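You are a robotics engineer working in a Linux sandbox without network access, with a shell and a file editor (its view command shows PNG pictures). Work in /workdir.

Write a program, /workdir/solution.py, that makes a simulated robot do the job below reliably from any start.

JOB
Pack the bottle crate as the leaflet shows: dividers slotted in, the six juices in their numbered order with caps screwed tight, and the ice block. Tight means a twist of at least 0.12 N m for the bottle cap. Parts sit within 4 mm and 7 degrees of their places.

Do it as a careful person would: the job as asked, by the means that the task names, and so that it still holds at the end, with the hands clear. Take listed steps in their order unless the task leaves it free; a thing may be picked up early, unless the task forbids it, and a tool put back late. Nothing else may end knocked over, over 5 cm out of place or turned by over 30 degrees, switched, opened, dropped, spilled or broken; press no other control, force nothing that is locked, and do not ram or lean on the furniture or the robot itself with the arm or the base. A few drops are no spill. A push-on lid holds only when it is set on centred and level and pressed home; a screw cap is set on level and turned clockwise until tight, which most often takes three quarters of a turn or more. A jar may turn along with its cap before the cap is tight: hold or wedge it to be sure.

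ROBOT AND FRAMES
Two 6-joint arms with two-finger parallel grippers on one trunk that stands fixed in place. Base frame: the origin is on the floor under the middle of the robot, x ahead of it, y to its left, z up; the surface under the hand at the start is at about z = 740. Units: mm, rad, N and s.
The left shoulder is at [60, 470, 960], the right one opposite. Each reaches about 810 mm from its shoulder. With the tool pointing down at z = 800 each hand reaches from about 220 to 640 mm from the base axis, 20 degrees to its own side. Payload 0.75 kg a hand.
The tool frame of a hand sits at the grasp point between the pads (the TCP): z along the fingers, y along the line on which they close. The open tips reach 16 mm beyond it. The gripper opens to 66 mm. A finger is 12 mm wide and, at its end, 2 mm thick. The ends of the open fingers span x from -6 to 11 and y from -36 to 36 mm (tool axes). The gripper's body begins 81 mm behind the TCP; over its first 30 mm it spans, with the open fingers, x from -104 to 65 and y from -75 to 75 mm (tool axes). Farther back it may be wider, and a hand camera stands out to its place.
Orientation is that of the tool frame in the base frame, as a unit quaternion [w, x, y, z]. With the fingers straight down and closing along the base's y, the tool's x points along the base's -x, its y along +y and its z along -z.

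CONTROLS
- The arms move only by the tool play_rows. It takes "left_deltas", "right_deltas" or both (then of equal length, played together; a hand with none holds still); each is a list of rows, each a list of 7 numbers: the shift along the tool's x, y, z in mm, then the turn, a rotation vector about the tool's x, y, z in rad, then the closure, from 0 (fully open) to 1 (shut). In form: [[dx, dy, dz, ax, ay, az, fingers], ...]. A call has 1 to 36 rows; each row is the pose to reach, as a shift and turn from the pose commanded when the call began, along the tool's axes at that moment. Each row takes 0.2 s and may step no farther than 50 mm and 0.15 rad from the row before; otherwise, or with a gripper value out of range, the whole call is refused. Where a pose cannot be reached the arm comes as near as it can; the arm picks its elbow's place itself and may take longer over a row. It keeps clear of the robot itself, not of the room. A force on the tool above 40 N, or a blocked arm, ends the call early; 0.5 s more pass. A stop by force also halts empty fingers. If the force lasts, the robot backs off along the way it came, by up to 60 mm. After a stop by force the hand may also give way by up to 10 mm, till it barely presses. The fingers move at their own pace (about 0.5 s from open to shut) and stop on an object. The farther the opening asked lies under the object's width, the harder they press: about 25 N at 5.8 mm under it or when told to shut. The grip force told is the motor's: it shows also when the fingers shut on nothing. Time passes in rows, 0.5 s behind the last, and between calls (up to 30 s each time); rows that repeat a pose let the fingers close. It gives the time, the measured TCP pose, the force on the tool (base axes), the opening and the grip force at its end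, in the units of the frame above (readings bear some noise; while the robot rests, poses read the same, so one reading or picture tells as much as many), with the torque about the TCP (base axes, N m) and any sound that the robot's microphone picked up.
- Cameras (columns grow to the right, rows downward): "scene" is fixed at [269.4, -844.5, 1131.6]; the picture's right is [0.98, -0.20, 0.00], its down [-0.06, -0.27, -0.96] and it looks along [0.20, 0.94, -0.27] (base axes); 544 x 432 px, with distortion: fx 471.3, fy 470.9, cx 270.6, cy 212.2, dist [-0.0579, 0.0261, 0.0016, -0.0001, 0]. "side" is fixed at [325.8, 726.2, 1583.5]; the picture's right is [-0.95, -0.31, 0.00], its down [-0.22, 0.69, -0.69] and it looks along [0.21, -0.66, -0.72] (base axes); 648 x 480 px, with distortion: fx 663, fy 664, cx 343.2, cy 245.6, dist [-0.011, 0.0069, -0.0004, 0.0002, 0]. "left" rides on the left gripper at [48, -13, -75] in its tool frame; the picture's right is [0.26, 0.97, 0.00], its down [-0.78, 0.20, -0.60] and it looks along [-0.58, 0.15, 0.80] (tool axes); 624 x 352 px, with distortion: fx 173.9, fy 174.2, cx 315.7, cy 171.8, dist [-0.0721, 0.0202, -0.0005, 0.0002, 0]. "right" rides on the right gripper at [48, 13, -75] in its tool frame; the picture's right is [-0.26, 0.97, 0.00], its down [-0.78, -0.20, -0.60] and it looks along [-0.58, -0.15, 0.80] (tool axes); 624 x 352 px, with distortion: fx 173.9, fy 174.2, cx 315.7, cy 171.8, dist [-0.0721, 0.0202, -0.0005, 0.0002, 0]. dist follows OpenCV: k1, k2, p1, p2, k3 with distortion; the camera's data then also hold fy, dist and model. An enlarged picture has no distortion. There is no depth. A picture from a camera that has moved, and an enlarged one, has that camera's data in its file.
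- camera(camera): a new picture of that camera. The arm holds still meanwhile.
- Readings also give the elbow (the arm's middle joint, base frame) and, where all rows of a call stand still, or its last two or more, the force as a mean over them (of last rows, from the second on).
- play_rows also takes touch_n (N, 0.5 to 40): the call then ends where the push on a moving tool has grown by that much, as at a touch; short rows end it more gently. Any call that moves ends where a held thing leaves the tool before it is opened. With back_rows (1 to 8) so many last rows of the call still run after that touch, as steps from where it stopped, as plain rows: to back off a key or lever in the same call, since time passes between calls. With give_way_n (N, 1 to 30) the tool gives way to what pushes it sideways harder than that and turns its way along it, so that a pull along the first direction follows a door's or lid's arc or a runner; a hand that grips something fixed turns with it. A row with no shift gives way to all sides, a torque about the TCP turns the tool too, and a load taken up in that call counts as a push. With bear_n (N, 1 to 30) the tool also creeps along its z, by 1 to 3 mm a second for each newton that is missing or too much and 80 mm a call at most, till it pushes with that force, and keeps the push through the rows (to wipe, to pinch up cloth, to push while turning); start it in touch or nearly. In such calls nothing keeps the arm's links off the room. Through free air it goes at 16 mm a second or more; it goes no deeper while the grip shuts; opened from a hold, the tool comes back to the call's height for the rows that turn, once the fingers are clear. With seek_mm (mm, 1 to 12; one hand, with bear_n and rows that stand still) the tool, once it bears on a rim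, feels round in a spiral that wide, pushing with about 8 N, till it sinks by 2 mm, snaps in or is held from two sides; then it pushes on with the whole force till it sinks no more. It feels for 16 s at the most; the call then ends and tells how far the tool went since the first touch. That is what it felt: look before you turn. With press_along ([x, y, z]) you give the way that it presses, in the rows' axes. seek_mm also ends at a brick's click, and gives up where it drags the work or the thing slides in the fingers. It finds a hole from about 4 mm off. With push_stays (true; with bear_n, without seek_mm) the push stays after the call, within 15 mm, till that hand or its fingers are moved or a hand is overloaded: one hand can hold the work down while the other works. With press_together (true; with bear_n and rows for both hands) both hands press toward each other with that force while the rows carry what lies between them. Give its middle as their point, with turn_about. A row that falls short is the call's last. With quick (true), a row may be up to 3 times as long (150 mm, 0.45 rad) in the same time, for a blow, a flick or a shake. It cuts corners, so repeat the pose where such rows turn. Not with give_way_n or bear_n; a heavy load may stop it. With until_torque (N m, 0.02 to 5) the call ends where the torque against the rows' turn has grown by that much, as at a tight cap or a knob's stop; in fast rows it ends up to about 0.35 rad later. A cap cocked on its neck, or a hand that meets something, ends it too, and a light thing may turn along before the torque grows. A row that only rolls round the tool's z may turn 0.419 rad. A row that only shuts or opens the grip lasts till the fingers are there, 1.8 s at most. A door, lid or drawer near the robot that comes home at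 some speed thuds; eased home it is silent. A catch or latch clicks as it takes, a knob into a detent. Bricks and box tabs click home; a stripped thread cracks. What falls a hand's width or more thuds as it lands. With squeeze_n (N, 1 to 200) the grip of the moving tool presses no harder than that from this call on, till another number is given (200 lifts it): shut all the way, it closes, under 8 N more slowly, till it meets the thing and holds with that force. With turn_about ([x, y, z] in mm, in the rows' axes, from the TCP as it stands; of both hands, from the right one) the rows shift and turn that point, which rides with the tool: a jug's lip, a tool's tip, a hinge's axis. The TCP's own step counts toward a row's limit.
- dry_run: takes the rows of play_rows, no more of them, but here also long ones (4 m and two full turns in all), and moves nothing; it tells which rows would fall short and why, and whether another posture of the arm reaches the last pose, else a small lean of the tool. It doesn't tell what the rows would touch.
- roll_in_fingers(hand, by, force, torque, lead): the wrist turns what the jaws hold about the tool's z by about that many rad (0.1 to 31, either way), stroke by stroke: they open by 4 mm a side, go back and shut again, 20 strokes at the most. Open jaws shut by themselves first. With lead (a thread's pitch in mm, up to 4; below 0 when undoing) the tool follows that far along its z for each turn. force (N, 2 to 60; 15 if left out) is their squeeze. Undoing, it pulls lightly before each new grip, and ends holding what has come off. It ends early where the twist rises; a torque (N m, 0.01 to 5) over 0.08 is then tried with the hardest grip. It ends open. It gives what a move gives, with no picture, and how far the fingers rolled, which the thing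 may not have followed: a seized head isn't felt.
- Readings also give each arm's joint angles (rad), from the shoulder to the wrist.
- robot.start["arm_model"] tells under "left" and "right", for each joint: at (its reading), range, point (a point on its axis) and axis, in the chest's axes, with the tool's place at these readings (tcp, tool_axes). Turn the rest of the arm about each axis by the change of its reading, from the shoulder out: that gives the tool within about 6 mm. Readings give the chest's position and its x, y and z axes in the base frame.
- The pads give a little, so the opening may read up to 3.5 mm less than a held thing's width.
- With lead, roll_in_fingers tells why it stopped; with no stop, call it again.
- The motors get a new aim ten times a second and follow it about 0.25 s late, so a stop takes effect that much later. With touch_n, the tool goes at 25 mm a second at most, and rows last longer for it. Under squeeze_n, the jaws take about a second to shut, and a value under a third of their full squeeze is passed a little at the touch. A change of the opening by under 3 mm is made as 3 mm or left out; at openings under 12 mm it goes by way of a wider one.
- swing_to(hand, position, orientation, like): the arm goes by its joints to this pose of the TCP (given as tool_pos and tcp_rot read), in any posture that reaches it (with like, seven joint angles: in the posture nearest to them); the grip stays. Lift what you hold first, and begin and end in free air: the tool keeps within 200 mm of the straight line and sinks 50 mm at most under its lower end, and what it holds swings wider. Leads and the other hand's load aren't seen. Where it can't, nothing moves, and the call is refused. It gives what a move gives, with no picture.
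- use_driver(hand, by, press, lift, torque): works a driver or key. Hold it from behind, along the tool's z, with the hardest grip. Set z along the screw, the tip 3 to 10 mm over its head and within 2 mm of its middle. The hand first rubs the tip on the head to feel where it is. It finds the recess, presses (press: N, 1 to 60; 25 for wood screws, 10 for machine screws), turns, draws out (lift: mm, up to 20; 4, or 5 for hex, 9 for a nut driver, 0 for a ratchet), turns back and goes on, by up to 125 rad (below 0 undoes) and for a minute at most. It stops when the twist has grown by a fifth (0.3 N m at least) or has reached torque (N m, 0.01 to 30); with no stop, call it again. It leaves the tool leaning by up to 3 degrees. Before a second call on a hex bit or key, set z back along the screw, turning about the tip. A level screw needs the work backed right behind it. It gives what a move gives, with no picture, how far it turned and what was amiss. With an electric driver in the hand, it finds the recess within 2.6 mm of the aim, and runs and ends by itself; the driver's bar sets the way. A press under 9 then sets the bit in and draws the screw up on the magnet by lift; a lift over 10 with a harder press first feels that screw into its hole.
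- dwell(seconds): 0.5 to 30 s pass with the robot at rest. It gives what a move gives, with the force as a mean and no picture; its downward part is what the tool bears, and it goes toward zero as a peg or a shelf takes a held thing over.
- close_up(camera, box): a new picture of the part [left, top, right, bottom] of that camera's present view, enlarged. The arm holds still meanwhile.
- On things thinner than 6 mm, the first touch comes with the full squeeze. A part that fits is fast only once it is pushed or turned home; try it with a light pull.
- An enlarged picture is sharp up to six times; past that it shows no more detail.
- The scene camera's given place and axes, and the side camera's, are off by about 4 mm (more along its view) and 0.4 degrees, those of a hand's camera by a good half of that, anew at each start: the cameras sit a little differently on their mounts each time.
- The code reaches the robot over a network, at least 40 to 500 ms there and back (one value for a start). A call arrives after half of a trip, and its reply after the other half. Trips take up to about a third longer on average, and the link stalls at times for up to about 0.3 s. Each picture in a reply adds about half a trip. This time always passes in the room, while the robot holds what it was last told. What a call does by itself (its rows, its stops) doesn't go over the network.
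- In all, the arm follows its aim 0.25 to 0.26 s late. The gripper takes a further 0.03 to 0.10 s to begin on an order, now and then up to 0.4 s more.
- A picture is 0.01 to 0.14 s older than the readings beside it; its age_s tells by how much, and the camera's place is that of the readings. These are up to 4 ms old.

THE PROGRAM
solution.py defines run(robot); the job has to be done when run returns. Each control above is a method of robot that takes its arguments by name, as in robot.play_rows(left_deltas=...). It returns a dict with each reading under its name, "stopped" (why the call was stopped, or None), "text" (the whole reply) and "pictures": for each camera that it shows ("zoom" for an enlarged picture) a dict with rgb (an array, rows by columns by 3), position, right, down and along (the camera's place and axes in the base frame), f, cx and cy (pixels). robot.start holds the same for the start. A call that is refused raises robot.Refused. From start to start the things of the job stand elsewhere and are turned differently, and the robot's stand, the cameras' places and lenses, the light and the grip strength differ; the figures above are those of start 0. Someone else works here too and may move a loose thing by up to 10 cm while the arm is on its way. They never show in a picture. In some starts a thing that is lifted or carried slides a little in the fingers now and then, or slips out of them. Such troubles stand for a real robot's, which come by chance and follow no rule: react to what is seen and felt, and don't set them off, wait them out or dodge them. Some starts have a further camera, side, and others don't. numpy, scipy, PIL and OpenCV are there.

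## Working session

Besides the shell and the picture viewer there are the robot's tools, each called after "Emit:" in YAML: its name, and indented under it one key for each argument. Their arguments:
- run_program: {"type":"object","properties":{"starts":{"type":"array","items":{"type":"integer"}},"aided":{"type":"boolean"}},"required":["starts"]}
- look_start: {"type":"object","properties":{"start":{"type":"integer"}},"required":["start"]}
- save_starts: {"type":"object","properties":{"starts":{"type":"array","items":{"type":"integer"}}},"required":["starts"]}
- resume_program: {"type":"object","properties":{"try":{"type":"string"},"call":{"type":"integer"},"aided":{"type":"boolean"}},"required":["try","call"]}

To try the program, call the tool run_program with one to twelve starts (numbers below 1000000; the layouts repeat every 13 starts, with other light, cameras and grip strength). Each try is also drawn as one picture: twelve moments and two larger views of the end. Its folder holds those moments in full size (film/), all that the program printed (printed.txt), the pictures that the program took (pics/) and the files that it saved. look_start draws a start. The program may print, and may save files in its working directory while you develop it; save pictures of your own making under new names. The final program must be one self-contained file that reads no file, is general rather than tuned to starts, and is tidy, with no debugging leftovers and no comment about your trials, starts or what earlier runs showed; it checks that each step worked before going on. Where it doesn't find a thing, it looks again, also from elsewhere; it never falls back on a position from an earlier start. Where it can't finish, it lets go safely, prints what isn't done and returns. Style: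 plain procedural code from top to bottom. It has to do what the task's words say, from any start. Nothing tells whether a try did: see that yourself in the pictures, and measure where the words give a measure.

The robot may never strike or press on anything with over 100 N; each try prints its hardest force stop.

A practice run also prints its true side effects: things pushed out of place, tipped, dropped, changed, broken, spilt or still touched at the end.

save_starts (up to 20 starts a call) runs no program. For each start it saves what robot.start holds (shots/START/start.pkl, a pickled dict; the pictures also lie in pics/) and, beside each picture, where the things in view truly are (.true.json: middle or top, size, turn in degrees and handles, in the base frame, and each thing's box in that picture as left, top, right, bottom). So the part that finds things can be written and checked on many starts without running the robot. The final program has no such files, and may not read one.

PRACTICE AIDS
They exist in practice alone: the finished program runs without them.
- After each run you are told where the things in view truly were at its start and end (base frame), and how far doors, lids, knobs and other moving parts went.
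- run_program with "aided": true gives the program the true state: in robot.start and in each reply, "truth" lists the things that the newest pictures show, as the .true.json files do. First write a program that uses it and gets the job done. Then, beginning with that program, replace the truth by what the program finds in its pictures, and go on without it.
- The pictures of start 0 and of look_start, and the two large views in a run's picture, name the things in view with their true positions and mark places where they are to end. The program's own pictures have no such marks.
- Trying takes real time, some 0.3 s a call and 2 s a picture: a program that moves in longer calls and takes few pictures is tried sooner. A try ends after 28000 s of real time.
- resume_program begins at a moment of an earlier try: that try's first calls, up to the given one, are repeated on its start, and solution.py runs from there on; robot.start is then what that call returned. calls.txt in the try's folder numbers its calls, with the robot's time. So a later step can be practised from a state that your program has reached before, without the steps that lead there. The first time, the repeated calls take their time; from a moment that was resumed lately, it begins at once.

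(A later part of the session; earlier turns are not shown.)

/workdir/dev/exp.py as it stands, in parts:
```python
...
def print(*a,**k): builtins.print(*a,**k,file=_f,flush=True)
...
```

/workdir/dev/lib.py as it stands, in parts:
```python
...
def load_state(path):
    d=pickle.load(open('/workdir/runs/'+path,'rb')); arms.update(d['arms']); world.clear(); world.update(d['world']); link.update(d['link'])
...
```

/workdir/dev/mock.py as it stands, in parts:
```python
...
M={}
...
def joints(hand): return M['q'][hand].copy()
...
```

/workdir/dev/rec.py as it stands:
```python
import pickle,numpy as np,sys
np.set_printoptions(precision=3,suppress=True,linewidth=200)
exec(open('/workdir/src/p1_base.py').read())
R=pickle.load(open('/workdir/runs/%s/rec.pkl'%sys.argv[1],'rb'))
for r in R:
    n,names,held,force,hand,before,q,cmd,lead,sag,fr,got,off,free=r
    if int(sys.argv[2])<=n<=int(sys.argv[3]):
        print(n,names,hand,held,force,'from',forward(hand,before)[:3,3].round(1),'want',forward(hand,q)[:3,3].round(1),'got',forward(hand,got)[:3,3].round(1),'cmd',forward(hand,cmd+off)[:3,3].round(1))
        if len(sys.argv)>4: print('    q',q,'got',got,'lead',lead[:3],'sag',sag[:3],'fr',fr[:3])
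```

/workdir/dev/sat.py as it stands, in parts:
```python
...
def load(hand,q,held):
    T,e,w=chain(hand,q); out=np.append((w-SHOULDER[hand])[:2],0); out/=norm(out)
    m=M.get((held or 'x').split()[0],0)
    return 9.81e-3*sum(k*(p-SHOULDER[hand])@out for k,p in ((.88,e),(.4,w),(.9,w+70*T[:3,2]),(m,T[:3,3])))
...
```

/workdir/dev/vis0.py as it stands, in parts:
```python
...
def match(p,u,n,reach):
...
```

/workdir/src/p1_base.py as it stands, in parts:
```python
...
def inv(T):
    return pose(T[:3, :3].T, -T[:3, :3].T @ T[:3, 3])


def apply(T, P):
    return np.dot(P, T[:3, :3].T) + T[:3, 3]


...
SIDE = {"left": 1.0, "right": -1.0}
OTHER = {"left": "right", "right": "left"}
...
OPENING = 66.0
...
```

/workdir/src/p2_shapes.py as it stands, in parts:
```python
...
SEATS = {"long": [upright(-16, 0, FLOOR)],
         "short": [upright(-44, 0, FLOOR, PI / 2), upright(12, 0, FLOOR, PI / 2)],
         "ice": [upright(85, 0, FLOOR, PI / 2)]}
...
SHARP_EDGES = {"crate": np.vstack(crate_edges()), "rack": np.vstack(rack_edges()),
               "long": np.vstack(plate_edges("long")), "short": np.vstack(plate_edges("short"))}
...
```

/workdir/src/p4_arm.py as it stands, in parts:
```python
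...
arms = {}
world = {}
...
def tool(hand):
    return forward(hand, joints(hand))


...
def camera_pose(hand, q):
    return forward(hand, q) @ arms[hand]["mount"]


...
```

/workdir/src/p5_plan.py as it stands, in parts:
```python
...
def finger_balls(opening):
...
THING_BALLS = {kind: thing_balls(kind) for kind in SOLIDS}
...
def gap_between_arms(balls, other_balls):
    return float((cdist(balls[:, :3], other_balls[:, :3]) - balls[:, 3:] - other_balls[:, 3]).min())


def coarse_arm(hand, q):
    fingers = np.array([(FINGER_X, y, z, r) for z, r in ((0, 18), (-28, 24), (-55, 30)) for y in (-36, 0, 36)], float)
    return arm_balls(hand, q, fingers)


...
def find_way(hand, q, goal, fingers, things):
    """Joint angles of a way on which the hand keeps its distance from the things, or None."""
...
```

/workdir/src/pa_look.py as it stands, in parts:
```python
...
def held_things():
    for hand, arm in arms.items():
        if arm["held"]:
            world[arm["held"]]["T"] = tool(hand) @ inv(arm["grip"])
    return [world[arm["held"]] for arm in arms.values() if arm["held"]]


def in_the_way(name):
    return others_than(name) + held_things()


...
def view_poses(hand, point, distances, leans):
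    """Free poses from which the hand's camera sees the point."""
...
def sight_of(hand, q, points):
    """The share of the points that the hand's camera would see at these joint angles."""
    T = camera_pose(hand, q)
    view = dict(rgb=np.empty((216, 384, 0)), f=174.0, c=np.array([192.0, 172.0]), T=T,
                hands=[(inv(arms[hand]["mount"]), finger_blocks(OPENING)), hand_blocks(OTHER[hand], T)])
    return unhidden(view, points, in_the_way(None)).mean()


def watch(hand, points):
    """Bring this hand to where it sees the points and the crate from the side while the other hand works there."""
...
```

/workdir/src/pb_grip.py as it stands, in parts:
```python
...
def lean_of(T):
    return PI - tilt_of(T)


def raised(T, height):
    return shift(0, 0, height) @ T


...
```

View /workdir/m.png

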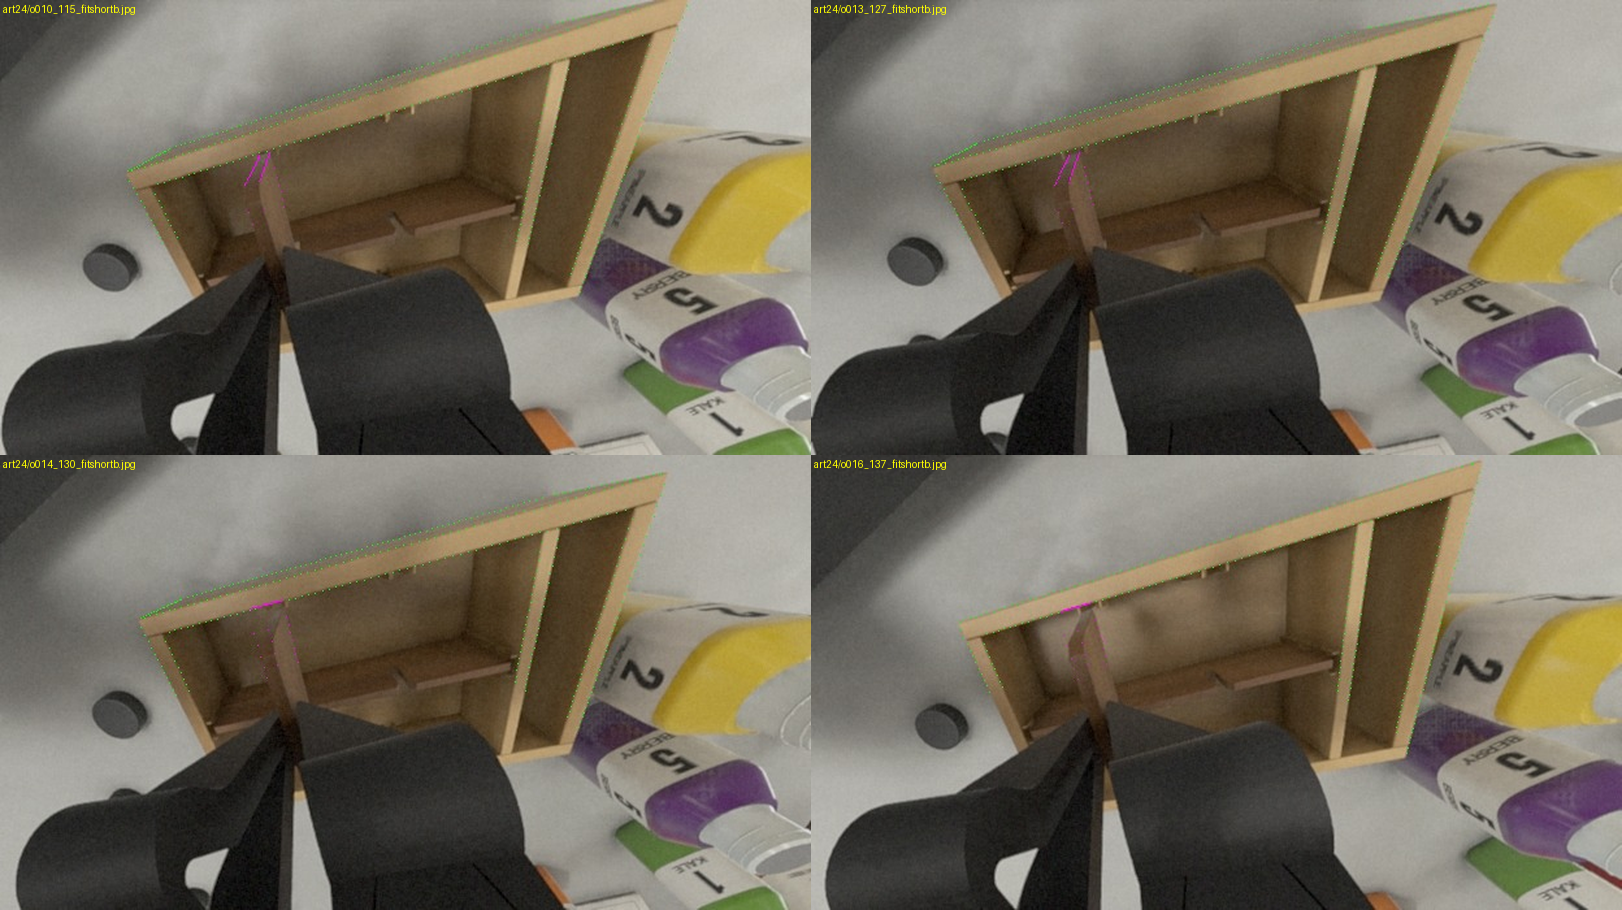

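```bash
cd /workdir; cat src/pc_hands.py; cat dev/mock.py
```

```text
# ---------------------------------------------------------------- picking up and setting down

def approach(hand, name, grip):
    """Bring the open fingers round a thing, by a last look at it."""
    before = world[name]["T"]
    if width(hand) < OPENING - 3:
        set_fingers(hand, OPENING)
    travel(hand, backed(before @ grip["approach"]))
    if not look_at(hand, name):
        raise gone(name)
    T = world[name]["T"]
    turn = yaw_of(before) if world[name]["kind"] in ("bottle", "cap") else yaw_of(T)
    anchor = apply(grip["approach"], (0, 0, PAD))
    goal = pose(rot_z(turn), apply(T, anchor) - rot_z(turn) @ anchor) @ grip["approach"]
    arms[hand]["closure"] = 1 - grip["opening"] / OPENING
    slide(hand, backed(goal, 0.6 * BACK_OFF), 12)
    if slide(hand, goal, 12) or norm(tool(hand)[:3, 3] - goal[:3, 3]) > 5:
        raise Trouble(f"the fingers met something at the {name}")
    settle(hand, goal, 1.0, 2)
    trace("at grip", name, (inv(goal) @ tool(hand))[:3, 3], rotvec(inv(goal) @ tool(hand)) / DEG)  #DBG


def take_hold(hand, name, thickness):
    if name in BOTTLES:
        for spare in (8, 4, 0):
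            set_fingers(hand, thickness + spare)
    opening = set_fingers(hand, 0)
    trace("shut", name, opening, link["now"][hand + "_grip_force"])  #DBG
    if not max(thickness - 5, 0.4) < opening < thickness + 6:
        raise gone(name)


def pick(plan):
    hand, name, grip = plan["hand"], plan["name"], plan["grip"]
    approach(hand, name, grip)
    thing = world[name]
    held = inv(thing["T"]) @ tool(hand) @ inv(grip["approach"]) @ grip["T"]
    take_hold(hand, name, THICKNESS[thing["kind"]])
    thing.pop("base", None)
    held = held @ shift(0, -(held[:3, 3] @ held[:3, 1]), 0)
    origin = level(shift(*plan["draw"]) @ tool(hand) @ inv(held), thing["T"][2, 3])
    arms[hand].update(held=name, grip=held, plan=dict(plan, origin=origin))
    if plan["draw"].any():
        carry(hand, raised(shift(*plan["draw"]) @ tool(hand), 14), 6, False)
        trace("drawn", tool(hand)[:3, 3] - (origin @ held)[:3, 3], link["now"][hand + "_contact_force"])  #DBG
    carry(hand, within_reach(hand, raised(tool(hand), LIFT)), 10)


def carry(hand, goal, step, free=True):
    stopped = slide(hand, goal, step, free)
    if stopped:
        raise Trouble(f"the {arms[hand]['held']} was held up: {stopped}")


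def tool_for(hand, T):
    return T @ arms[hand]["grip"]


def let_go(hand, spare):
    """Open the fingers and draw the hand back."""
    name = arms[hand]["held"]
    held_things()
    arms[hand].update(held=None, grip=None)
    set_fingers(hand, width(hand) + spare)
    slide(hand, within_reach(hand, backed(tool(hand), 45)), 15)
    return name


def set_down(hand, goal):
    """Stand what the hand holds on the table."""
    travel(hand, tool_for(hand, raised(goal, 25)))
    if arms[hand]["held"] not in CAPS:
        measure_held(hand)
    carry(hand, tool_for(hand, raised(goal, 8)), 12)
    carry(hand, tool_for(hand, raised(goal, -2)), 4, False)
    trace("set down", arms[hand]["held"], held_things()[0]["T"])  #DBG
    name = let_go(hand, 16)
    put_down(name, level(world[name]["T"]))


UPRIGHT_REACH = 568.0


def reach_to(hand, point):
    return norm((np.asarray(point) - SHOULDER[hand])[:2])


def nearest_hand(point):
    return min(SIDE, key=lambda hand: reach_to(hand, point))


def seat_places(crate, kind):
    if kind in SEATS:
        return [apply(crate, seat[:3, 3]) for seat in SEATS[kind]]
    return [apply(crate, (x, y, 0)) for x, y in CELLS.values()]


def users_of(name, crate):
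    """The hands that can put this thing into a crate in that pose."""
    places = seat_places(crate, world[name]["kind"])
    if name in BOTTLES:
        place = places[BOTTLES.index(name)]
        return [hand for hand in SIDE if reach_to(hand, place) < 640 or hand == nearest_hand(place)]
    if name in CAPS:
        return [hand for hand in SIDE if sum(reach_to(hand, p) < UPRIGHT_REACH for p in places) > 2] or list(SIDE)
    return [min(SIDE, key=lambda hand: sum(reach_to(hand, p) for p in places))]


def with_room(name, planner, crate):
    """The planner's plan for a thing, once all that is in its way has been set aside."""
    world[name]["waiting"] = True
    try:
        for _ in range(8):
            plan = planner()
            if plan is None or not plan["obstacles"]:
                return plan
            first = plan["obstacles"][0]
            set_aside(first, users_of(first, crate), crate, plan["balls"])
        return None
    finally:
        world[name]["waiting"] = False


def room_to_take(thing, hands, crate, max_lean=1.0):
    """Whether one of the hands gets at the thing with the crate in this pose and full."""
    full = [dict(kind="crate", T=crate)] + [dict(kind="bottle", T=crate @ shift(x, y, FLOOR + 4)) for x, y in CELLS.values()]
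    for hand, grip in itertools.product(hands, GRIPS[thing["kind"]]):
        T = thing["T"] @ grip["approach"]
        if lean_of(T) <= max_lean and strain(hand, (T, backed(T))) is not None:
            balls = coming_to(hand, T, grip["opening"])
            if min(gap_to_things(balls, full + [world["rack"]]), gap_to_room(balls)) > 7:
                return True
    return False


def set_aside(name, users, crate, keep_clear=np.zeros((0, 4))):
    """Move a thing to a free spot, away from the crate's place, where one of these hands can take it from straight above, or else nearer to them."""
    thing, others = world[name], others_than(name) + [dict(name="place", kind="crate", T=crate)]
    radius = {"cap": 48, "bottle": 52, "ice": 74}[thing["kind"]]
    here, near_spots, half_way = thing["T"][:3, 3], [], []
    for spot in table_grid((450, 0), (200, 460), 20):
        reach = min(reach_to(hand, spot) for hand in users)
        stretch = min(max(reach_to(hand, spot), reach_to(hand, here) - 30) for hand in SIDE)
        option = dict(spot=spot, reach=reach, cost=norm(spot - here) / 400 + max(reach - 510, 0) / 100 + max(stretch - 590, 0) / 80)
        if reach > 270 and stretch < 760 and spot[0] > PLATFORM[0] + radius + 15 and norm(spot - here) > 40:
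            if reach < 565:
                near_spots.append(option)
            elif reach < min(690, min(reach_to(hand, here) for hand in users) - 50):
                half_way.append(option)

    def examine(option):
        column = np.array([(*option["spot"][:2], TABLE + z, 0) for z in (8, 60, HEIGHT[thing["kind"]]) if z <= HEIGHT[thing["kind"]]])
        gap = min(gap_to_things(column, others, 200), gap_to_clutter(column), gap_between_arms(column, keep_clear) if len(keep_clear) else 200)
        max_lean = 0.01 if name in CAPS and option["reach"] < 565 else 1.0
        if gap > radius and room_to_take(dict(thing, T=upright(*option["spot"], yaw_of(thing["T"]))), users, crate, max_lean):
            return max(radius + 25 - gap, 0) / 100
        return None

    def planner(spots):
        best = None
        for tried, option in enumerate(itertools.islice(best_first(spots, examine), 40)):
            plan = plan_move(name, [upright(*option["spot"], yaw_of(thing["T"]) + turn) for turn in np.radians(np.arange(0, 360, 45))], 25)
            best = plan if plan and (best is None or len(plan["obstacles"]) < len(best["obstacles"])) else best
            if best and (not best["obstacles"] or tried > 3):
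                break
        return best

    plan = with_room(name, lambda: planner(near_spots) or planner(half_way), crate)
    if plan is None:
        raise Trouble(f"there is no spot for the {name}")
    pick(plan)
    set_down(plan["hand"], plan["goal"])


def free_the_shut_in(crate):
    """Set aside what no hand would get at once the crate is in this pose and full."""
    for thing in others_than():
        if is_loose(thing) and not room_to_take(thing, SIDE, crate):
            set_aside(thing["name"], users_of(thing["name"], crate), crate)


# ---------------------------------------------------------------- sliding the crate and the rack

def swept(name, goal):
    """Balls that cover a thing, and what it holds, on its way to the goal."""
    start = world[name]["T"]
    balls = np.vstack([moved_balls(inv(start) @ thing["T"], THING_BALLS[thing["kind"]][::2])
                       for thing in world.values() if name in (thing["name"], thing.get("base"))])
    n = int(max(norm(goal[:3, 3] - start[:3, 3]) / 25, angle_between(start, goal) / 0.2)) + 1
    return np.vstack([moved_balls(between(start, goal, (i + 1) / n), balls) for i in range(n)])


def around(name):
    return [thing for thing in others_than(name) if thing.get("base") != name]


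def tilted(grip, angle):
    """A grip tipped over the edge that it pinches."""
    along = cross(grip[:3, 1], np.array([0, 0, 1.0]))
    return nudge(grip, np.r_[0, 0, 0, angle * along], apply(grip, (0, 0, PAD)))


def plan_slide(name, handle, goal):
    """How to slide a thing to the goal by a grip on the handle, which is the thing itself or stands in it."""
    start, options, body = world[name]["T"], [], swept(name, goal)
    kind, offset = world[handle]["kind"], inv(start) @ world[handle]["T"]
    tilts = np.radians([0, -6, 6] + ([-12, 12, -18, 18, -24, 24] if name == "rack" else []))
    for hand in empty_hands():
        for grip in GRIPS[kind]:
            ends = [next((a for a in tilts if strain(hand, (T @ tilted(grip["T"], a), backed(T @ tilted(grip["T"], a)))) is not None), None)
                    for T in (start @ offset, goal @ offset)]
            if None not in ends:
                poses = [between(start, goal, f) @ offset @ tilted(grip["T"], ends[0] + f * (ends[1] - ends[0])) for f in np.linspace(0, 1, 9)]
                effort = strain(hand, poses)
                if effort is not None and np.abs(np.diff([inverse(hand, T) for T in poses], axis=0)).max() < 1:
                    lever = norm(apply(offset @ grip["T"], (0, 0, PAD))[:2])
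                    options.append(dict(hand=hand, name=name, handle=handle, goal=goal, poses=poses, cost=grip["cost"] + effort + lever / 200 + 5 * np.abs(ends).sum(),
                                        grip=dict(grip, approach=tilted(grip["T"], ends[0]), opening=grip["opening"] + 20 * abs(ends[0]))))

    def examine(option):
        hand, fingers = option["hand"], finger_balls(option["grip"]["opening"])
        own = [thing for thing in world.values() if name in (thing["name"], thing.get("base"))]
        room = crowding(coming_to(hand, option["poses"][0], option["grip"]["opening"]), own)
        balls = np.vstack([arm_balls(hand, inverse(hand, T), fingers) for T in option["poses"] + [backed(option["poses"][i], 50) for i in (0, -1)]])
        near = obstacles(np.vstack([balls, body]), around(name), 9)
        option.update(obstacles=near, balls=np.vstack([balls, body]))
        return None if room is None or near is None or gap_to_room(balls) < 8 else room[0] + 1.5 * len(near)

    return next(best_first(options, examine), None)


def slide_thing(plan):
    hand, name, handle = plan["hand"], plan["name"], plan["handle"]
    trace("slide", name, handle, hand, plan["goal"], "lean", lean_of(plan["poses"][0]) / DEG, lean_of(plan["poses"][-1]) / DEG)  #DBG
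    make_room(hand, [inverse(hand, T) for T in plan["poses"]])
    approach(hand, handle, plan["grip"])
    take_hold(hand, handle, THICKNESS[world[handle]["kind"]])
    error = shift(*(tool(hand)[:3, 3] - plan["poses"][0][:3, 3]))
    poses = [tool(hand)] + [within_reach(hand, error @ T) for T in plan["poses"][1:]]
    path = joint_path(hand, joints(hand), [(A, B, yaw_of(B @ inv(A))) for A, B in zip(poses, poses[1:])], 12.0)
    stopped = follow(hand, path, False) if path else "out of reach"
    trace("slid", stopped, (inv(poses[-1]) @ tool(hand))[:3, 3], width(hand))  #DBG
    set_fingers(hand, plan["grip"]["opening"])
    slide(hand, within_reach(hand, backed(tool(hand))), 15)
    put_down(name, plan["goal"])
    set_fingers(hand, OPENING)
    if not look_at(hand, name):
        raise gone(name)


exec(open('/workdir/dev/lib.py').read())
import traceback
VERB=False
M={}
_t=trace
def trace(*a):
    if VERB and a[0] in('plan','slide'): _t('   ',*a)
def note(*a): M['log'].append(' '.join(str(x) for x in a)); VERB and print(*a)
def joints(hand): return M['q'][hand].copy()
def width(hand): return M['w'][hand]
def fix_aim(hand): pass
def follow(hand,path,free=True):
    fn=sys._getframe(1).f_code.co_name
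    if fn=='slide': fn=sys._getframe(2).f_code.co_name
    arm=arms[hand]; held=arm['held']
    M['w'][hand]=max(M['w'][hand],0) if arm['closure']==1 else 66*(1-arm['closure'])
    fingers=finger_balls(width(hand))
    if fn!='slide_thing':
      for q in path:
        b=arm_balls(hand,q,fingers); g=min(gap_to_things(b,others_than()),gap_to_room(b))
        if g<1 and fn not in('twist',) and fn!='set_cap_on' and 'hook_over' not in [f.name for f in traceback.extract_stack()]: note('HIT',fn,hand,'%.1f'%g,[t['name'] for t in others_than() if gap_to_things(b,[t])<1]); break
    for q in path:
        g=gap_between_arms(coarse_arm(hand,q),coarse_arm(OTHER[hand],joints(OTHER[hand])))
        if g<5: note('ARMS',fn,hand,'%.0f'%g); break
    M['rows']+=len(path)+3.5
    M['q'][hand]=path[-1]
def set_fingers(hand,opening,**o):
    arms[hand]['closure']=1-opening/66; M['w'][hand]=opening; M['rows']+=6; return opening
def take_hold(hand,name,thickness):
    arms[hand]['closure']=1;M['w'][hand]=thickness; M['picks'].append(name.replace('bottle ','b').replace('cap ','c').replace('short ','s')+hand[0].upper()+'%d'%round(lean_of(tool(hand))/DEG))
def look_at(hand,name): return True
def look_into_crate(hand,points):
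    w=watch(OTHER[hand],points); M['watch'].append(int(w))
    if not w: note('unwatched',arms[hand]['held'])
def measure_held(hand,over_crate=False,bottle=None):
    points = apply(held_things()[0]["T"], THING_BALLS[held_things()[0]["kind"]][::3, :3])
    if bottle: points = np.vstack([points, apply(world[bottle]["T"], NECK_TOP[::2, :3])])
    if over_crate: look_into_crate(hand,points)
    return True
def seat_error(hand,name,seat): return np.eye(4)
link['now']={}
def twist(hand,angle,sink=0.0):
    q=joints(hand); qs=[]
    for f in np.linspace(0,1,int(abs(angle)/0.39)+2): p=q.copy(); p[5]-=SIDE[hand]*angle*f; qs.append(p)
    follow(hand,qs); return 0
def cap_height(*a): return 115.5
def tighten(hand,bottle,turned=0): twist(hand,5.2);twist(hand,-2.2);M['rows']+=150;return 8
def layout(n):
    rng=np.random.default_rng(n); world.clear(); k={'bottle':0,'cap':0}; tt=true_things(n%13)
    for t in tt:
        if t['kind'] in k: k[t['kind']]+=1; t['name']='%s %d'%(t['kind'],k[t['kind']])
        else: t['name']=t['kind']
        if t['kind'] not in('long','short'): world[t['name']]=t
    L=[t for t in tt if t['kind']=='long'][0]['T']; S=[t for t in tt if t['kind']=='short'][0]['T']
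    if (inv(L)@S)[1,3]>0: L=L@upright(0,0,0,PI)
    world['rack']=new_thing('rack','rack',L@shift(0,-36,-6)); M['home']=world['rack']['T']
    for name,y in RACK_SLOTS.items(): world[name]=dict(new_thing(name,name.split()[0],world['rack']['T']@shift(0,y,6)),base='rack',seat=shift(0,y,6))
    def free(name,T):
        b=moved_balls(T,THING_BALLS[name.split()[0]]); return gap_to_things(b,[t for t in others_than(name) if t.get('base')!=name])>12 and b[:,0].min()>215 and b[:,0].max()<760
    while 'cap 6' not in world:
        T=upright(rng.uniform(260,660),rng.uniform(-300,100),740)
        if free('cap 6',T): world['cap 6']=new_thing('cap 6','cap',T)
    if n>=13:
        for name in rng.permutation(BOTTLES+CAPS+['ice','crate','rack']):
            for _ in range(20):
                T=upright(*rng.uniform(-50,50,2),0)@world[name]['T']@upright(0,0,0,rng.uniform(-1,1)*(0.2 if name in('crate','rack') else 3))
                if free(name,T) and (name!='rack' or T[0,3]<670): put_down(str(name),T); break
    link.update(clutter=None,now={h+'_contact_force':0 for h in SIDE}|{h+'_grip_force':0 for h in SIDE})
    M.update(q={},w={},log=[],rows=0,picks=[],watch=[])
    for h in SIDE:
        arms[h]=dict(offset=np.zeros(6),mount=MOUNT[h],closure=0,held=None,grip=None,aim_known=True); M['q'][h]=inverse(h,resting_pose(h)); M['w'][h]=66
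if __name__=='__main__':
  args=sys.argv[1:]
  if 'v' in args: VERB=True; args.remove('v')
  for n in ([int(a) for a in args] if len(args)!=1 or '-' not in args[0] else range(*map(int,args[0].split('-')))):
    layout(n); t=time.process_time(); res='ok'; c0=world['crate']['T']
    try:
        pack_crate()
        for hand in SIDE: travel(hand, resting_pose(hand))
    except Trouble as e: res='FAIL '+str(e); VERB and traceback.print_exc()
    c=world['crate']['T'];r=inv(M['home'])@world['rack']['T']
    from collections import Counter
    print(n,res,'cpu %.0f sim %.0f'%(time.process_time()-t,M['rows']*.2),'crate (%.0f,%.0f,%.0f)'%(*c[:2,3],yaw_of(c)/DEG),'rack %.0f/%.0f'%(norm(r[:3,3]),yaw_of(r)/DEG),len(M['picks']),' '.join(M['picks']),dict(Counter(M['log'])),flush=True)
```

```bash
cd /workdir; cat src/p5_plan.py; sed -n 1,157p src/p1_base.py | grep -A8 -E "^def (nudge|tool_at|level|between|nearest_hand|reach_to)"; grep -h "held \(long\|short\)" runs/04[01]*/out.txt runs/03[5-9]*/out.txt | awk '{print}' | wc -l
```

```text
# ---------------------------------------------------------------- keeping clear
# Hands and carried things are sets of balls (x, y, z, radius); what they must not touch
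# is a set of blocks whose upright edges are rounded.

CARRY = 55.0
PLATFORM = (185.0, 838.0)
LEAFLET_FOOT, LEAFLET_SLOPE = 700.0, 0.7
ROUNDED = {kind: (blocks, np.zeros(len(blocks))) for kind, blocks in SOLIDS.items()}
ROUNDED["bottle"] = np.array([centred(14, 14, 0, 94), centred(5, 5, 94, 103), centred(0, 0, 103, 128)]), np.array([10, 15, 14])
ROUNDED["cap"] = np.array([centred(0, 0, 0, 16)]), np.array([CAP_RADIUS])
ROUNDED["ice"] = np.array([centred(46, 7, 0, 88)]), np.array([4])
BODY_BALLS = np.array([(x, y, -88, 17) for x in (-10, 10) for y in range(-60, 61, 20)]
                      + [(x, y, -116, 25) for x in (-40, -65, -90) for y in (-4, 4)]
                      + [(x, y, -83, 17) for x in (30, 52) for y in (-13, 13)]
                      + [(0, 0, z, 36) for z in (-120, -150, -175, -200)], float)


def finger_balls(opening):
    balls = []
    for h in (0, 4, 8, 13, 18, 24, 31, 38, 46, 55, 65, 78):
        inner, outer, n = 0.08 * h, min(2 + 0.467 * h, 28), 3 + int(h > 12) * 2
        for y, half in ((inner, min(5.4 + 0.32 * h, 28)), (outer, min(5.4 + 0.19 * h, 20))):
            balls += [(FINGER_X + x, s * (opening / 2 + y), TIP - h, 0) for x in np.linspace(-half, half, n) for s in (-1, 1)]
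    return np.array(balls)


def thing_balls(kind):
    if kind in ("bottle", "cap"):
        half, radius, levels = (24, BODY_CORNER, (0, 23, 46, 69, 92)) if kind == "bottle" else (CAP_RADIUS, CAP_RADIUS, (0, 16))
        points = np.vstack([outline(half, radius, z, 7.0) for z in levels])
    else:
        points = np.vstack(box_edges(SOLIDS[kind][:, 0].min(0), SOLIDS[kind][:, 1].max(0), 8.0, -4.0 * (kind == "crate")))
    return np.c_[points[:, :3], np.zeros(len(points))]


THING_BALLS = {kind: thing_balls(kind) for kind in SOLIDS}


def moved_balls(T, balls):
    return np.c_[apply(T, balls[:, :3]), balls[:, 3]]


def arm_balls(hand, q, fingers=None):
    """Balls for the forearm and the hand's body, followed by those given in the tool's frame."""
    T, elbow, wrist = chain(hand, q)
    forearm = np.c_[wrist + np.linspace(0.12, 1, 8)[:, None] * (elbow - wrist), np.full(8, 38)]
    return np.vstack([forearm, moved_balls(T, BODY_BALLS if fingers is None else np.vstack([BODY_BALLS, fingers]))])


def gap_to_things(balls, things, far=40.0):
    """The least distance between the balls and the things, at most far."""
    for thing in things:
        blocks, radius = ROUNDED[thing["kind"]]
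        P = apply(inv(thing["T"]), balls[:, :3])
        outside = np.maximum(blocks[:, 0].min(0) - P, P - blocks[:, 1].max(0)).max(1)
        near = outside - balls[:, 3] - radius.max() < far
        if near.any():
            d = np.maximum(np.maximum(blocks[:, 0] - P[near, None], P[near, None] - blocks[:, 1]), 0)
            d = np.hypot(np.maximum(np.hypot(d[..., 0], d[..., 1]) - radius, 0), d[..., 2])
            far = min(far, float((d.min(1) - balls[near, 3]).min()))
    return far


def gap_to_room(balls):
    """The least distance to the robot's platform and, for all but the fingers, to the table and the leaflet."""
    x, _, z, r = balls.T
    platform = np.hypot(np.maximum(x - PLATFORM[0], 0), np.maximum(z - PLATFORM[1], 0))
    leaflet = (LEAFLET_FOOT + LEAFLET_SLOPE * (z - TABLE) - x) / math.hypot(1, LEAFLET_SLOPE)
    return float((np.where(r > 0, np.minimum(platform, np.minimum(z - TABLE, leaflet)), platform) - r).min())


def gap_to_clutter(balls):
    """The least level distance between low balls and what stands on the table without being part of the job."""
    low = balls[balls[:, 2] - balls[:, 3] < TABLE + 75]
    if not len(low) or not link["clutter"]:
        return 120.0
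    return min(120.0, float((link["clutter"].query(low[:, :2], distance_upper_bound=160)[0] - low[:, 3]).min()))


def gap_between_arms(balls, other_balls):
    return float((cdist(balls[:, :3], other_balls[:, :3]) - balls[:, 3:] - other_balls[:, 3]).min())


def coarse_arm(hand, q):
    fingers = np.array([(FINGER_X, y, z, r) for z, r in ((0, 18), (-28, 24), (-55, 30)) for y in (-36, 0, 36)], float)
    return arm_balls(hand, q, fingers)


def others_than(*names):
    return [thing for name, thing in world.items() if name not in names and all(arm["held"] != name for arm in arms.values())]


def clearance(hand, q, fingers, things):
    balls = arm_balls(hand, q, fingers)
    return min(gap_to_things(balls, things), gap_to_room(balls))


# ---------------------------------------------------------------- finding a way

def wrist_of(T):
    return T[:3, 3] - WRIST * T[:3, 2]


def swung(A, B, f, turn):
    """A pose between A and B: the wrist goes straight while the tool turns by so much about the vertical."""
    R = rot_z(f * turn) @ A[:3, :3] @ rot(f * rotvec(A[:3, :3].T @ rot_z(-turn) @ B[:3, :3]))
    return pose(R, (1 - f) * wrist_of(A) + f * wrist_of(B) + WRIST * R[:, 2])


def within_reach(hand, T):
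    """T drawn level toward the shoulder as far as the arm needs."""
    d = wrist_of(T) - SHOULDER[hand]
    out = math.sqrt(max((REACH - 3) ** 2 - d[2] ** 2, 0))
    return shift(*d[:2] * min(0.0, out / math.hypot(d[0], d[1]) - 1), 0) @ T


def joint_path(hand, q, legs, step=30.0):
    """Joint angles along legs (from, to, turn), close enough for rows; None if the arm can't follow them."""
    path = []
    for A, B, turn in legs:
        size = max(norm(B[:3, 3] - A[:3, 3]) / step, (abs(turn) + angle_between(pose(rot_z(turn)) @ A, B)) / 0.1)
        n = int(size + 0.95)
        for i in range(n):
            q, last = inverse(hand, within_reach(hand, swung(A, B, (i + 1) / n, turn))), q
            if q is None or np.abs(q - last).max() > 0.5:
                return None
            path.append(q)
    return path


def ways(hand, start, goal, lowest):
    """Ways from start to goal that cross the table at this height or above, the short and low ones first."""
    turn = yaw_of(goal @ inv(start))
    inward = np.array([300.0, 230.0 * SIDE[hand], 0])
    for detour in (None, 0.5, 1.0):
        for level in [lowest] + [z for z in (870, 910, 950, 990, 1030, 1080) if z > lowest + 10]:
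            A, B = (shift(0, 0, max(level - T[2, 3], 0)) @ T for T in (start, goal))
            for way_round in (turn, turn - math.copysign(2 * PI, turn)):
                middle = [(A, B, way_round)]
                if detour:
                    M = swung(A, B, 0.5, way_round)
                    M = shift(*detour * (inward - M[:3, 3] * (1, 1, 0))) @ M
                    middle = [(A, M, way_round / 2), (M, B, way_round / 2)]
                yield [(start, A, 0.0)] + middle + [(B, goal, 0.0)]


def find_way(hand, q, goal, fingers, things):
    """Joint angles of a way on which the hand keeps its distance from the things, or None."""
    q_goal = inverse(hand, goal)
    if q_goal is None:
        return None
    ends = [(forward(hand, end)[:3, 3], min(0.6 * clearance(hand, end, fingers, things), 12.0)) for end in (q, q_goal)]
    start = forward(hand, q)
    hanging = max(-(fingers[:, :3] @ T[2, :3]).min() for T in (start, goal))
    for legs in ways(hand, start, goal, TABLE + CARRY + hanging if norm(goal[:3, 3] - start[:3, 3]) > 50 else 0.0):
        path = joint_path(hand, q, legs)
        if path is None:
            continue
        for step in [f * a + (1 - f) * b for a, b in zip([q] + path, path) for f in (0.5, 0)]:
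            balls, place = arm_balls(hand, step, fingers), forward(hand, step)[:3, 3]
            needed = min(20.0, *(gap + 0.1 * max(norm(place - end) - 80, 0) for end, gap in ends))
            if min(gap_to_things(balls, things), gap_to_room(balls), gap_to_clutter(balls) + 60 * (needed < 20)) < needed:
                break
        else:
            return path
    return None


def loaded_fingers(opening, kind=None, grip=None):
    fingers = finger_balls(opening)
    return fingers if kind is None else np.vstack([fingers, moved_balls(inv(grip), THING_BALLS[kind])])


def resting_pose(hand):
    return tool_at((290, 400 * SIDE[hand], 1040), -0.25 * SIDE[hand])


def make_room(hand, path):
    """Send the other arm to rest if it is near these joint angles."""
    other = coarse_arm(OTHER[hand], joints(OTHER[hand]))
    if any(gap_between_arms(coarse_arm(hand, q), other) < 35 for q in path):
        if norm(tool(OTHER[hand])[:3, 3] - resting_pose(OTHER[hand])[:3, 3]) > 30:
            travel(OTHER[hand], resting_pose(OTHER[hand]), polite=False)


def travel(hand, goal, polite=True):
    """Go to the goal through free air."""
    fix_aim(hand)
    arm = arms[hand]
    fingers = loaded_fingers(width(hand), world[arm["held"]]["kind"], arm["grip"]) if arm["held"] else finger_balls(width(hand))
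    path = find_way(hand, joints(hand), goal, fingers, others_than())
    if path is None:
        raise Trouble(f"the {hand} arm finds no free way")
    if polite:
        make_room(hand, path)
    stopped = follow(hand, path) if path else None
    if stopped or norm(tool(hand)[:3, 3] - goal[:3, 3]) > 20:
        raise Trouble(f"the {hand} arm was held up on its way: {stopped}")


def nudge(T, step, pivot):
    """T turned by step[3:] about the pivot and shifted by step[:3]."""
    R = rot(step[3:])
    return pose(R, pivot + step[:3] - R @ pivot) @ T


def between(A, B, f):
    return pose(A[:3, :3] @ rot(f * rotvec(A[:3, :3].T @ B[:3, :3])), A[:3, 3] + f * (B[:3, 3] - A[:3, 3]))


def norm(v):
    return math.sqrt(np.dot(v, v))


def cross(a, b):
--
def tool_at(p, heading=0.0, lean=0.0):
    """A tool that points down and leans its fingers toward the heading, its camera behind them."""
    return pose(rot_z(heading) @ rot_y(PI - lean), p)


# ---------------------------------------------------------------- the arms' kinematics

SIDE = {"left": 1.0, "right": -1.0}
OTHER = {"left": "right", "right": "left"}
253
```

```bash
cd /workdir; python3 - <<'E'
import glob,re,collections
import numpy as np
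cnt=collections.Counter()
for f in sorted(glob.glob('runs/0[34]*/out.txt')):
    last=None; rows=[]
    for l in open(f):
        m=re.match(r'#(\d+) .*? held (long|short|bottle|ice|cap)( \w)? \[(.*?)\] (\d) in hand \[(.*?)\] \[(.*?)\](.*)',l)
        if not m: continue
        name=m[2]+(m[3] or '')
        if name!=last:
            cnt[m[2],m[5]]+=1
            if m[2] in('long','short'):
                e=re.search(r'err \[(.*?)\] (\S+)',m[8])
                print(f[5:16],name,m[5],'t',m[6],'r',m[7],e and e[2])
        last=name
print(cnt)
E
```

```text
035_start20 long 2 t -1.6  0.2 -1.  r 0.5 0.6 0.3 -0.2
035_start21 long 2 t -1.1  0.   0.9 r 0.6 0.5 0.7 -0.1
035_start21 short b 2 t -4.2 -0.2 -0.3 r -0.  -0.1  0.2 -0.2
035_start21 short a 2 t -3.4 -0.2 -2.2 r  0.1 -1.9  0.3 -0.0
035_start22 long 2 t  1.  -0.8 -0.8 r 0.3 0.7 2.3 -1.1
035_start22 short b 2 t -3.8  0.1 -1.2 r 7.4 5.6 2.3 -1.8
035_start23 long 2 t  0.3 -0.6 -1.  r  0.1 -0.6  0.9 -0.4
035_start23 short b 2 t  1.1 -0.1 -1.8 r 0.4 0.3 0.1 0.5
035_start23 short a 2 t  0.9  0.4 -2.4 r  0.5  0.8 -0.1 0.2
040_start24 long 2 t -1.5  0.1 -0.4 r 0.6 0.4 0.3 -0.2
040_start24 short b 1 t -0.5  4.8  0.9 r  4.9 -7.5  2.1 -1.4
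040_start24 short a 2 t -5.   0.  -0.3 r  0.2  0.1 -0.  0.2
040_start26 long 2 t -0.1 -0.1 -2.7 r 0.5 0.6 0.6 -0.5
040_start26 short b 1 t -0.2  0.2 -4.8 r 0.2 0.4 0.2 0.4
040_start26 short a 2 t  0.2 -0.  -2.5 r 0.4 0.3 1.  -0.2
040_start28 long 2 t -2.3 -0.3 -0.4 r -0.   0.2 -0.2 0.6
040_start28 short b 2 t -3.6 -0.3 -1.  r  0.2 -0.1  0.5 -0.1
040_start28 short a 2 t -1.3  0.3  6.2 r  1.5 -7.3 -0.1 0.3
040_start32 long 2 t -4.3 -0.4  0.2 r 0.3 0.1 0.9 -0.6
040_start32 short b 1 t -0.1 -0.2 -1.1 r -0.1  1.1 -0.4 0.7
040_start32 short a 2 t -4.5 -0.1 -2.4 r -0.2 -0.4 -0.1 -0.1
041_start24 long 2 t -3.7  0.4 -1.1 r 0.9 0.4 0.4 -0.4
041_start24 short b 1 t  1.3 -0.4 -2.7 r -0.  -0.7  1.2 -1.4
041_start25 long 2 t -5.3 -0.6 -1.1 r 0.1 0.1 0.6 -0.4
041_start25 short b 2 t -0.6 -0.1 -2.7 r -0.3 -0.1 -0.2 0.4
041_start25 short a 2 t  0.9  0.6 -1.9 r  0.3 -0.3 -0.5 0.2
041_start27 long 2 t -0.4 -0.7 -0.8 r 0.  0.6 0.5 -0.7
041_start27 short b 2 t -0.2 -0.4 -4.7 r  0.2 -0.1 -0.3 -0.1
041_start27 short a 2 t -1.4  0.1 -1.1 r  0.2 -0.2 -0.4 -0.6
041_start29 long 2 t -0.7  0.1  0.1 r 0.5 0.3 0.7 -0.4
Counter({('cap', '2'): 49, ('bottle', '2'): 44, ('short', '2'): 14, ('long', '2'): 12, ('bottle', '1'): 8, ('ice', '1'): 6, ('short', '1'): 4, ('cap', '1'): 2, ('ice', '2'): 1})
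```

```bash
cd /workdir; cat > dev/w1.py <<'E'
exec(open('/workdir/dev/mock.py').read().split("if __name__")[0])
def at(run,state,call,name):
    load_state(f'{run}/state_{state}.pkl')
    R=pickle.load(open(f'/workdir/runs/{run}/rec.pkl','rb'))
    M.update(q={},w={h:66 for h in SIDE},log=[],rows=0,picks=[],watch=[])
    for r in R:
        if r[0]<=call: M['q'][r[4]]=r[11]; 
    return R
if __name__=='__main__':
    at('041_start24',105,115,'short b')
    world['short b'].pop('base'); T=world['crate']['T']@raised(SEATS['short'][0],68)
    arms['right'].update(held='short b',grip=inv(T)@tool('right')); M['w']['right']=3
    trace=_t
    for t in world.values(): trace(t['name'],t['T'])
    trace(tool('right'),tool('left'))
    hand='left'
    points = apply(held_things()[0]["T"], THING_BALLS['short'][::3, :3])
    busy = coarse_arm(OTHER[hand], joints(OTHER[hand]))
    busy = np.vstack([busy, busy - (0, 0, 70, 0), np.append(apply(tool(OTHER[hand]), (0, 0, -115)), 125)])
    oc = apply(world["crate"]["T"], SHARP_EDGES["crate"][::6, :3])
    middle = (2 * points.mean(0) + world["crate"]["T"][:3, 3]) / 3
    for T,q in view_poses(hand, middle, (290, 350, 410), (1.05, 0.85,0.6,0.35)):
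        trace(T,lean_of(T),camera_pose(hand,q)[:3,3].round(),sight_of(hand,q,points),sight_of(hand,q,oc),gap_between_arms(coarse_arm(hand, q), busy))
E
python3 dev/w1.py
```

```text
crate <321 -42 740 y75>
bottle 1 <619 151 740 y26>
bottle 2 <375 93 740 y71>
bottle 3 <654 34 740 y83>
bottle 4 <683 237 740 y4>
bottle 5 <457 98 740 y9>
ice <632 -49 740 y21>
rack <609 -318 740 y-98>
short a <574 -313 746 y-98>
short b <610 -318 746 y-98>
long <317 -58 746 y-105>
bottle 6 <515 253 740 y44>
cap 1 <340 -288 740 y-0>
cap 2 <271 -220 740 y0>
cap 3 <386 -398 740 y-0>
cap 4 <497 -337 740 y0>
cap 5 <490 -247 740 y0>
cap 6 <648 -113 740 y0>
<286 -78 874 y-27> <134 -67 910 y4>
<309 111 913 y-88> 1.05 [291. 199. 910.] 0.68 0.52 60.67
<180 51 913 y-42> 1.05 [104.  99. 910.] 0.57 0.58 39.21
<380 99 913 y-111> 1.05 [398. 187. 910.] 0.57 0.37 71.77
<143 -11 913 y-19> 1.05 [ 55.   4. 910.] 0.46 0.69 32.35
<441 60 913 y-134> 1.05 [492. 135. 910.] 0.64 0.45 80.91
<133 -83 913 y4> 1.05 [  46. -104.  910.] 0.54 0.73 28.27
<310 87 947 y-88> 0.85 [292. 174. 961.] 0.64 0.48 26.99
<198 35 947 y-42> 0.85 [123.  82. 961.] 0.46 0.58 4.46
<372 76 947 y-111> 0.85 [389. 163. 961.] 0.57 0.35 38.60
<166 -19 947 y-19> 0.85 [ 78.  -5. 961.] 0.43 0.69 -2.70
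<425 43 947 y-134> 0.85 [475. 116. 961.] 0.64 0.45 48.17
<158 -81 947 y4> 0.85 [  71. -102.  961.] 0.43 0.71 -7.18
<265 37 982 y-65> 0.60 [ 217.  104. 1018.] 0.57 0.55 -29.47
<311 47 982 y-88> 0.60 [ 294.  128. 1018.] 0.61 0.43 -17.01
<227 9 982 y-42> 0.60 [ 157.   52. 1018.] 0.43 0.60 -40.26
<358 40 982 y-111> 0.60 [ 373.  121. 1018.] 0.54 0.25 -5.01
<203 -32 982 y-19> 0.60 [ 121.  -19. 1018.] 0.36 0.62 -47.49
<398 14 982 y-134> 0.60 [ 443.   83. 1018.] 0.64 0.37 4.96
<197 -79 982 y4> 0.60 [ 116.  -99. 1018.] 0.32 0.64 -52.56
<285 -5 1006 y-65> 0.35 [ 242.   52. 1061.] 0.29 0.44 -73.89
<313 1 1006 y-88> 0.35 [ 296.   71. 1061.] 0.32 0.31 -61.72
<262 -22 1006 y-42> 0.35 [ 200.   14. 1061.] 0.21 0.49 -84.01
<342 -4 1006 y-111> 0.35 [ 353.   67. 1061.] 0.46 0.23 -49.82
<247 -47 1006 y-19> 0.35 [ 176.  -38. 1061.] 0.14 0.52 -90.09
<304 167 934 y-88> 1.05 [286. 255. 930.] 0.68 0.53 107.83
<136 86 934 y-42> 1.05 [ 61. 135. 930.] 0.57 0.70 85.05
<397 152 934 y-111> 1.05 [415. 241. 930.] 0.57 0.42 119.51
<89 4 934 y-19> 1.05 [  1.  19. 930.] 0.46 0.73 77.21
<478 103 934 y-134> 1.05 [528. 177. 930.] 0.64 0.41 128.91
<305 137 979 y-88> 0.85 [287. 224. 993.] 0.64 0.53 72.49
<158 67 979 y-42> 0.85 [ 83. 114. 993.] 0.46 0.68 49.11
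<387 125 979 y-111> 0.85 [404. 212. 993.] 0.57 0.43 84.48
<117 -5 979 y-19> 0.85 [ 29.   9. 993.] 0.43 0.72 41.03
<458 81 979 y-134> 0.85 [507. 155. 993.] 0.64 0.51 94.12
<245 73 1025 y-65> 0.60 [ 197.  140. 1061.] 0.46 0.62 15.58
<307 89 1025 y-88> 0.60 [ 289.  170. 1061.] 0.61 0.52 27.79
<195 34 1025 y-42> 0.60 [ 124.   78. 1061.] 0.43 0.68 5.04
<370 79 1025 y-111> 0.60 [ 385.  161. 1061.] 0.54 0.36 39.60
<163 -21 1025 y-19> 0.60 [  81.   -8. 1061.] 0.36 0.66 -2.79
<270 20 1058 y-65> 0.35 [ 227.   77. 1113.] 0.29 0.52 -24.54
<309 30 1058 y-88> 0.35 [ 292.  100. 1113.] 0.39 0.51 -14.17
<238 -5 1058 y-42> 0.35 [ 176.   31. 1113.] 0.14 0.56 -32.98
<349 25 1058 y-111> 0.35 [ 360.   96. 1113.] 0.46 0.37 -3.73
<218 -40 1058 y-19> 0.35 [ 147.  -31. 1113.] 0.18 0.52 -39.11
<299 223 955 y-88> 1.05 [281. 311. 951.] 0.68 0.55 159.51
<93 122 955 y-42> 1.05 [ 17. 170. 951.] 0.57 0.78 136.24
<414 206 955 y-111> 1.05 [432. 294. 951.] 0.57 0.44 171.42
<35 20 955 y-19> 1.05 [-53.  35. 951.] 0.50 0.75 127.92
<300 188 1010 y-88> 0.85 [ 282.  275. 1024.] 0.64 0.55 123.71
<119 98 1010 y-42> 0.85 [  44.  146. 1024.] 0.46 0.78 100.36
<402 173 1010 y-111> 0.85 [ 419.  261. 1024.] 0.57 0.45 135.70
<68 8 1010 y-19> 0.85 [ -20.   23. 1024.] 0.46 0.74 91.97
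<225 109 1068 y-65> 0.60 [ 177.  177. 1104.] 0.46 0.66 68.12
<302 130 1068 y-88> 0.60 [ 285.  211. 1104.] 0.61 0.58 79.77
<162 60 1068 y-42> 0.60 [  91.  103. 1104.] 0.43 0.68 58.09
<382 119 1068 y-111> 0.60 [ 397.  201. 1104.] 0.54 0.45 91.11
<123 -10 1068 y-19> 0.60 [  41.    2. 1104.] 0.36 0.67 50.28
<255 46 1110 y-65> 0.35 [ 212.  103. 1165.] 0.29 0.62 31.49
<305 60 1110 y-88> 0.35 [ 288.  129. 1165.] 0.46 0.58 40.71
<214 13 1110 y-42> 0.35 [ 152.   49. 1165.] 0.18 0.58 24.00
<357 53 1110 y-111> 0.35 [ 368.  124. 1165.] 0.43 0.42 50.06
<189 -33 1110 y-19> 0.35 [ 118.  -24. 1165.] 0.18 0.58 18.08
```

```bash
cd /workdir; cat >> dev/w1.py <<'E'
    print(gap_between_arms(coarse_arm(hand,joints(hand)),busy))
    for T,q in view_poses(hand, middle, (290, 350, 410), (1.05,)):
        path=find_way(hand, joints(hand), T, finger_balls(OPENING), in_the_way(None))
        trace(T, path and [int(gap_between_arms(coarse_arm(hand, q), busy)) for q in path])
    print(watch(hand,points))
E
python3 dev/w1.py | tail -20; python3 dev/rec.py 041_start24 100 119
```

```text
<214 13 1110 y-42> 0.35 [ 152.   49. 1165.] 0.18 0.58 24.00
<357 53 1110 y-111> 0.35 [ 368.  124. 1165.] 0.43 0.42 50.06
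<189 -33 1110 y-19> 0.35 [ 118.  -24. 1165.] 0.18 0.58 18.08
28.839838171059085
<309 111 913 y-88> None
<180 51 913 y-42> [20, 14, 11, 9, 10, 14, 20, 28, 39]
<380 99 913 y-111> None
<143 -11 913 y-19> [26, 25, 25, 28, 32]
<441 60 913 y-134> [17, 10, 8, 11, 19, 30, 12, -6, -23, -37, -48, -53, -54, -51, -48, -55, -51, -43, -44, -45, -45, -44, -40, -35, -26, -14, 0, 17, 37, 59, 79, 72, 68, 66, 68, 72, 80]
<133 -83 913 y4> [28]
<304 167 934 y-88> None
<136 86 934 y-42> [23, 21, 21, 25, 31, 41, 53, 67, 85]
<397 152 934 y-111> None
<89 4 934 y-19> [33, 40, 50, 63, 77]
<478 103 934 y-134> [17, 10, 8, 11, 19, 30, 10, -8, -24, -39, -48, -52, -53, -52, -56, -46, -46, -45, -44, -41, -36, -30, -21, -10, 3, 19, 38, 60, 83, 106, 126, 121, 118, 119, 123, 128]
<299 223 955 y-88> None
<93 122 955 y-42> [26, 28, 33, 43, 55, 71, 90, 112, 136]
<414 206 955 y-111> None
<35 20 955 y-19> [41, 58, 78, 102, 127]
False
100 ['slide', 'carry', 'lower'] right long [0.8, -0.2, 8.5] from [315.8 -60.3 817.2] want [315.5 -60.4 804.9] got [316.1 -59.8 806.6] cmd [316.7 -59.3 807.5]
102 ['slide', 'let_go', 'put_in_crate'] right None [4.5, 5.8, -2.4] from [314.8 -59.4 805.1] want [312.5 -68.9 849. ] got [312.  -68.9 848.9] cmd [315.4 -67.5 864.4]
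106 ['travel', 'approach', 'pick'] right None [-9.7, -2.1, -0.6] from [312.8 -70.6 848.7] want [ 606.6 -343.2  868.7] got [ 606.7 -344.2  868.6] cmd [ 611.2 -344.3  877.4]
108 ['slide', 'approach', 'pick'] right None [1.6, -0.1, 1.0] from [ 606.7 -344.2  868.6] want [ 604.7 -341.4  841. ] got [ 604.4 -341.6  840.6] cmd [ 605.7 -339.1  844.1]
109 ['slide', 'approach', 'pick'] right None [-3.0, -0.9, 1.9] from [ 604.4 -341.6  840.6] want [ 604.7 -341.4  802. ] got [ 603.  -341.9  800.3] cmd [ 606.2 -339.9  805.1]
110 ['slide', 'settle', 'approach'] right None [-8.4, -2.2, 0.9] from [ 603.  -341.9  800.3] want [ 604.7 -341.4  802. ] got [ 603.4 -341.3  799.5] cmd [ 609.2 -339.6  808. ]
111 ['slide', 'settle', 'approach'] right None [2.7, 0.5, -2.7] from [ 603.4 -341.3  799.5] want [ 604.7 -341.4  802. ] got [ 605.2 -339.8  803.4] cmd [ 615.1 -338.6  829.7]
113 ['slide', 'carry', 'pick'] right short b [0.8, 0.2, -3.8] from [ 606.3 -339.6  805.5] want [ 606.3 -339.6  835.5] got [ 606.7 -339.4  837.8] cmd [ 615.3 -338.3  865.9]
114 ['travel', 'put_in_crate', 'pack'] right short b [0.4, 0.0, 2.8] from [ 606.7 -339.4  837.8] want [286.  -78.6 873.6] got [286.  -77.6 874. ] cmd [286.7 -77.5 875.6]
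116 ['slide', 'carry', 'line_up'] right short b [-2.5, -4.5, -0.1] from [286.  -77.6 874. ] want [288.5 -78.  870.9] got [288.7 -76.3 871.5] cmd [292.3 -71.6 877.5]
117 ['slide', 'settle', 'line_up'] right short b [-1.4, -4.3, 0.4] from [288.7 -76.3 871.5] want [288.5 -78.  870.9] got [288.9 -76.5 871. ] cmd [292.4 -73.6 876.9]
118 ['slide', 'settle', 'line_up'] right short b [4.0, 6.9, -1.0] from [288.9 -76.5 871. ] want [288.5 -78.  870.9] got [288.6 -79.6 869.1] cmd [291.5 -77.6 884.6]
```

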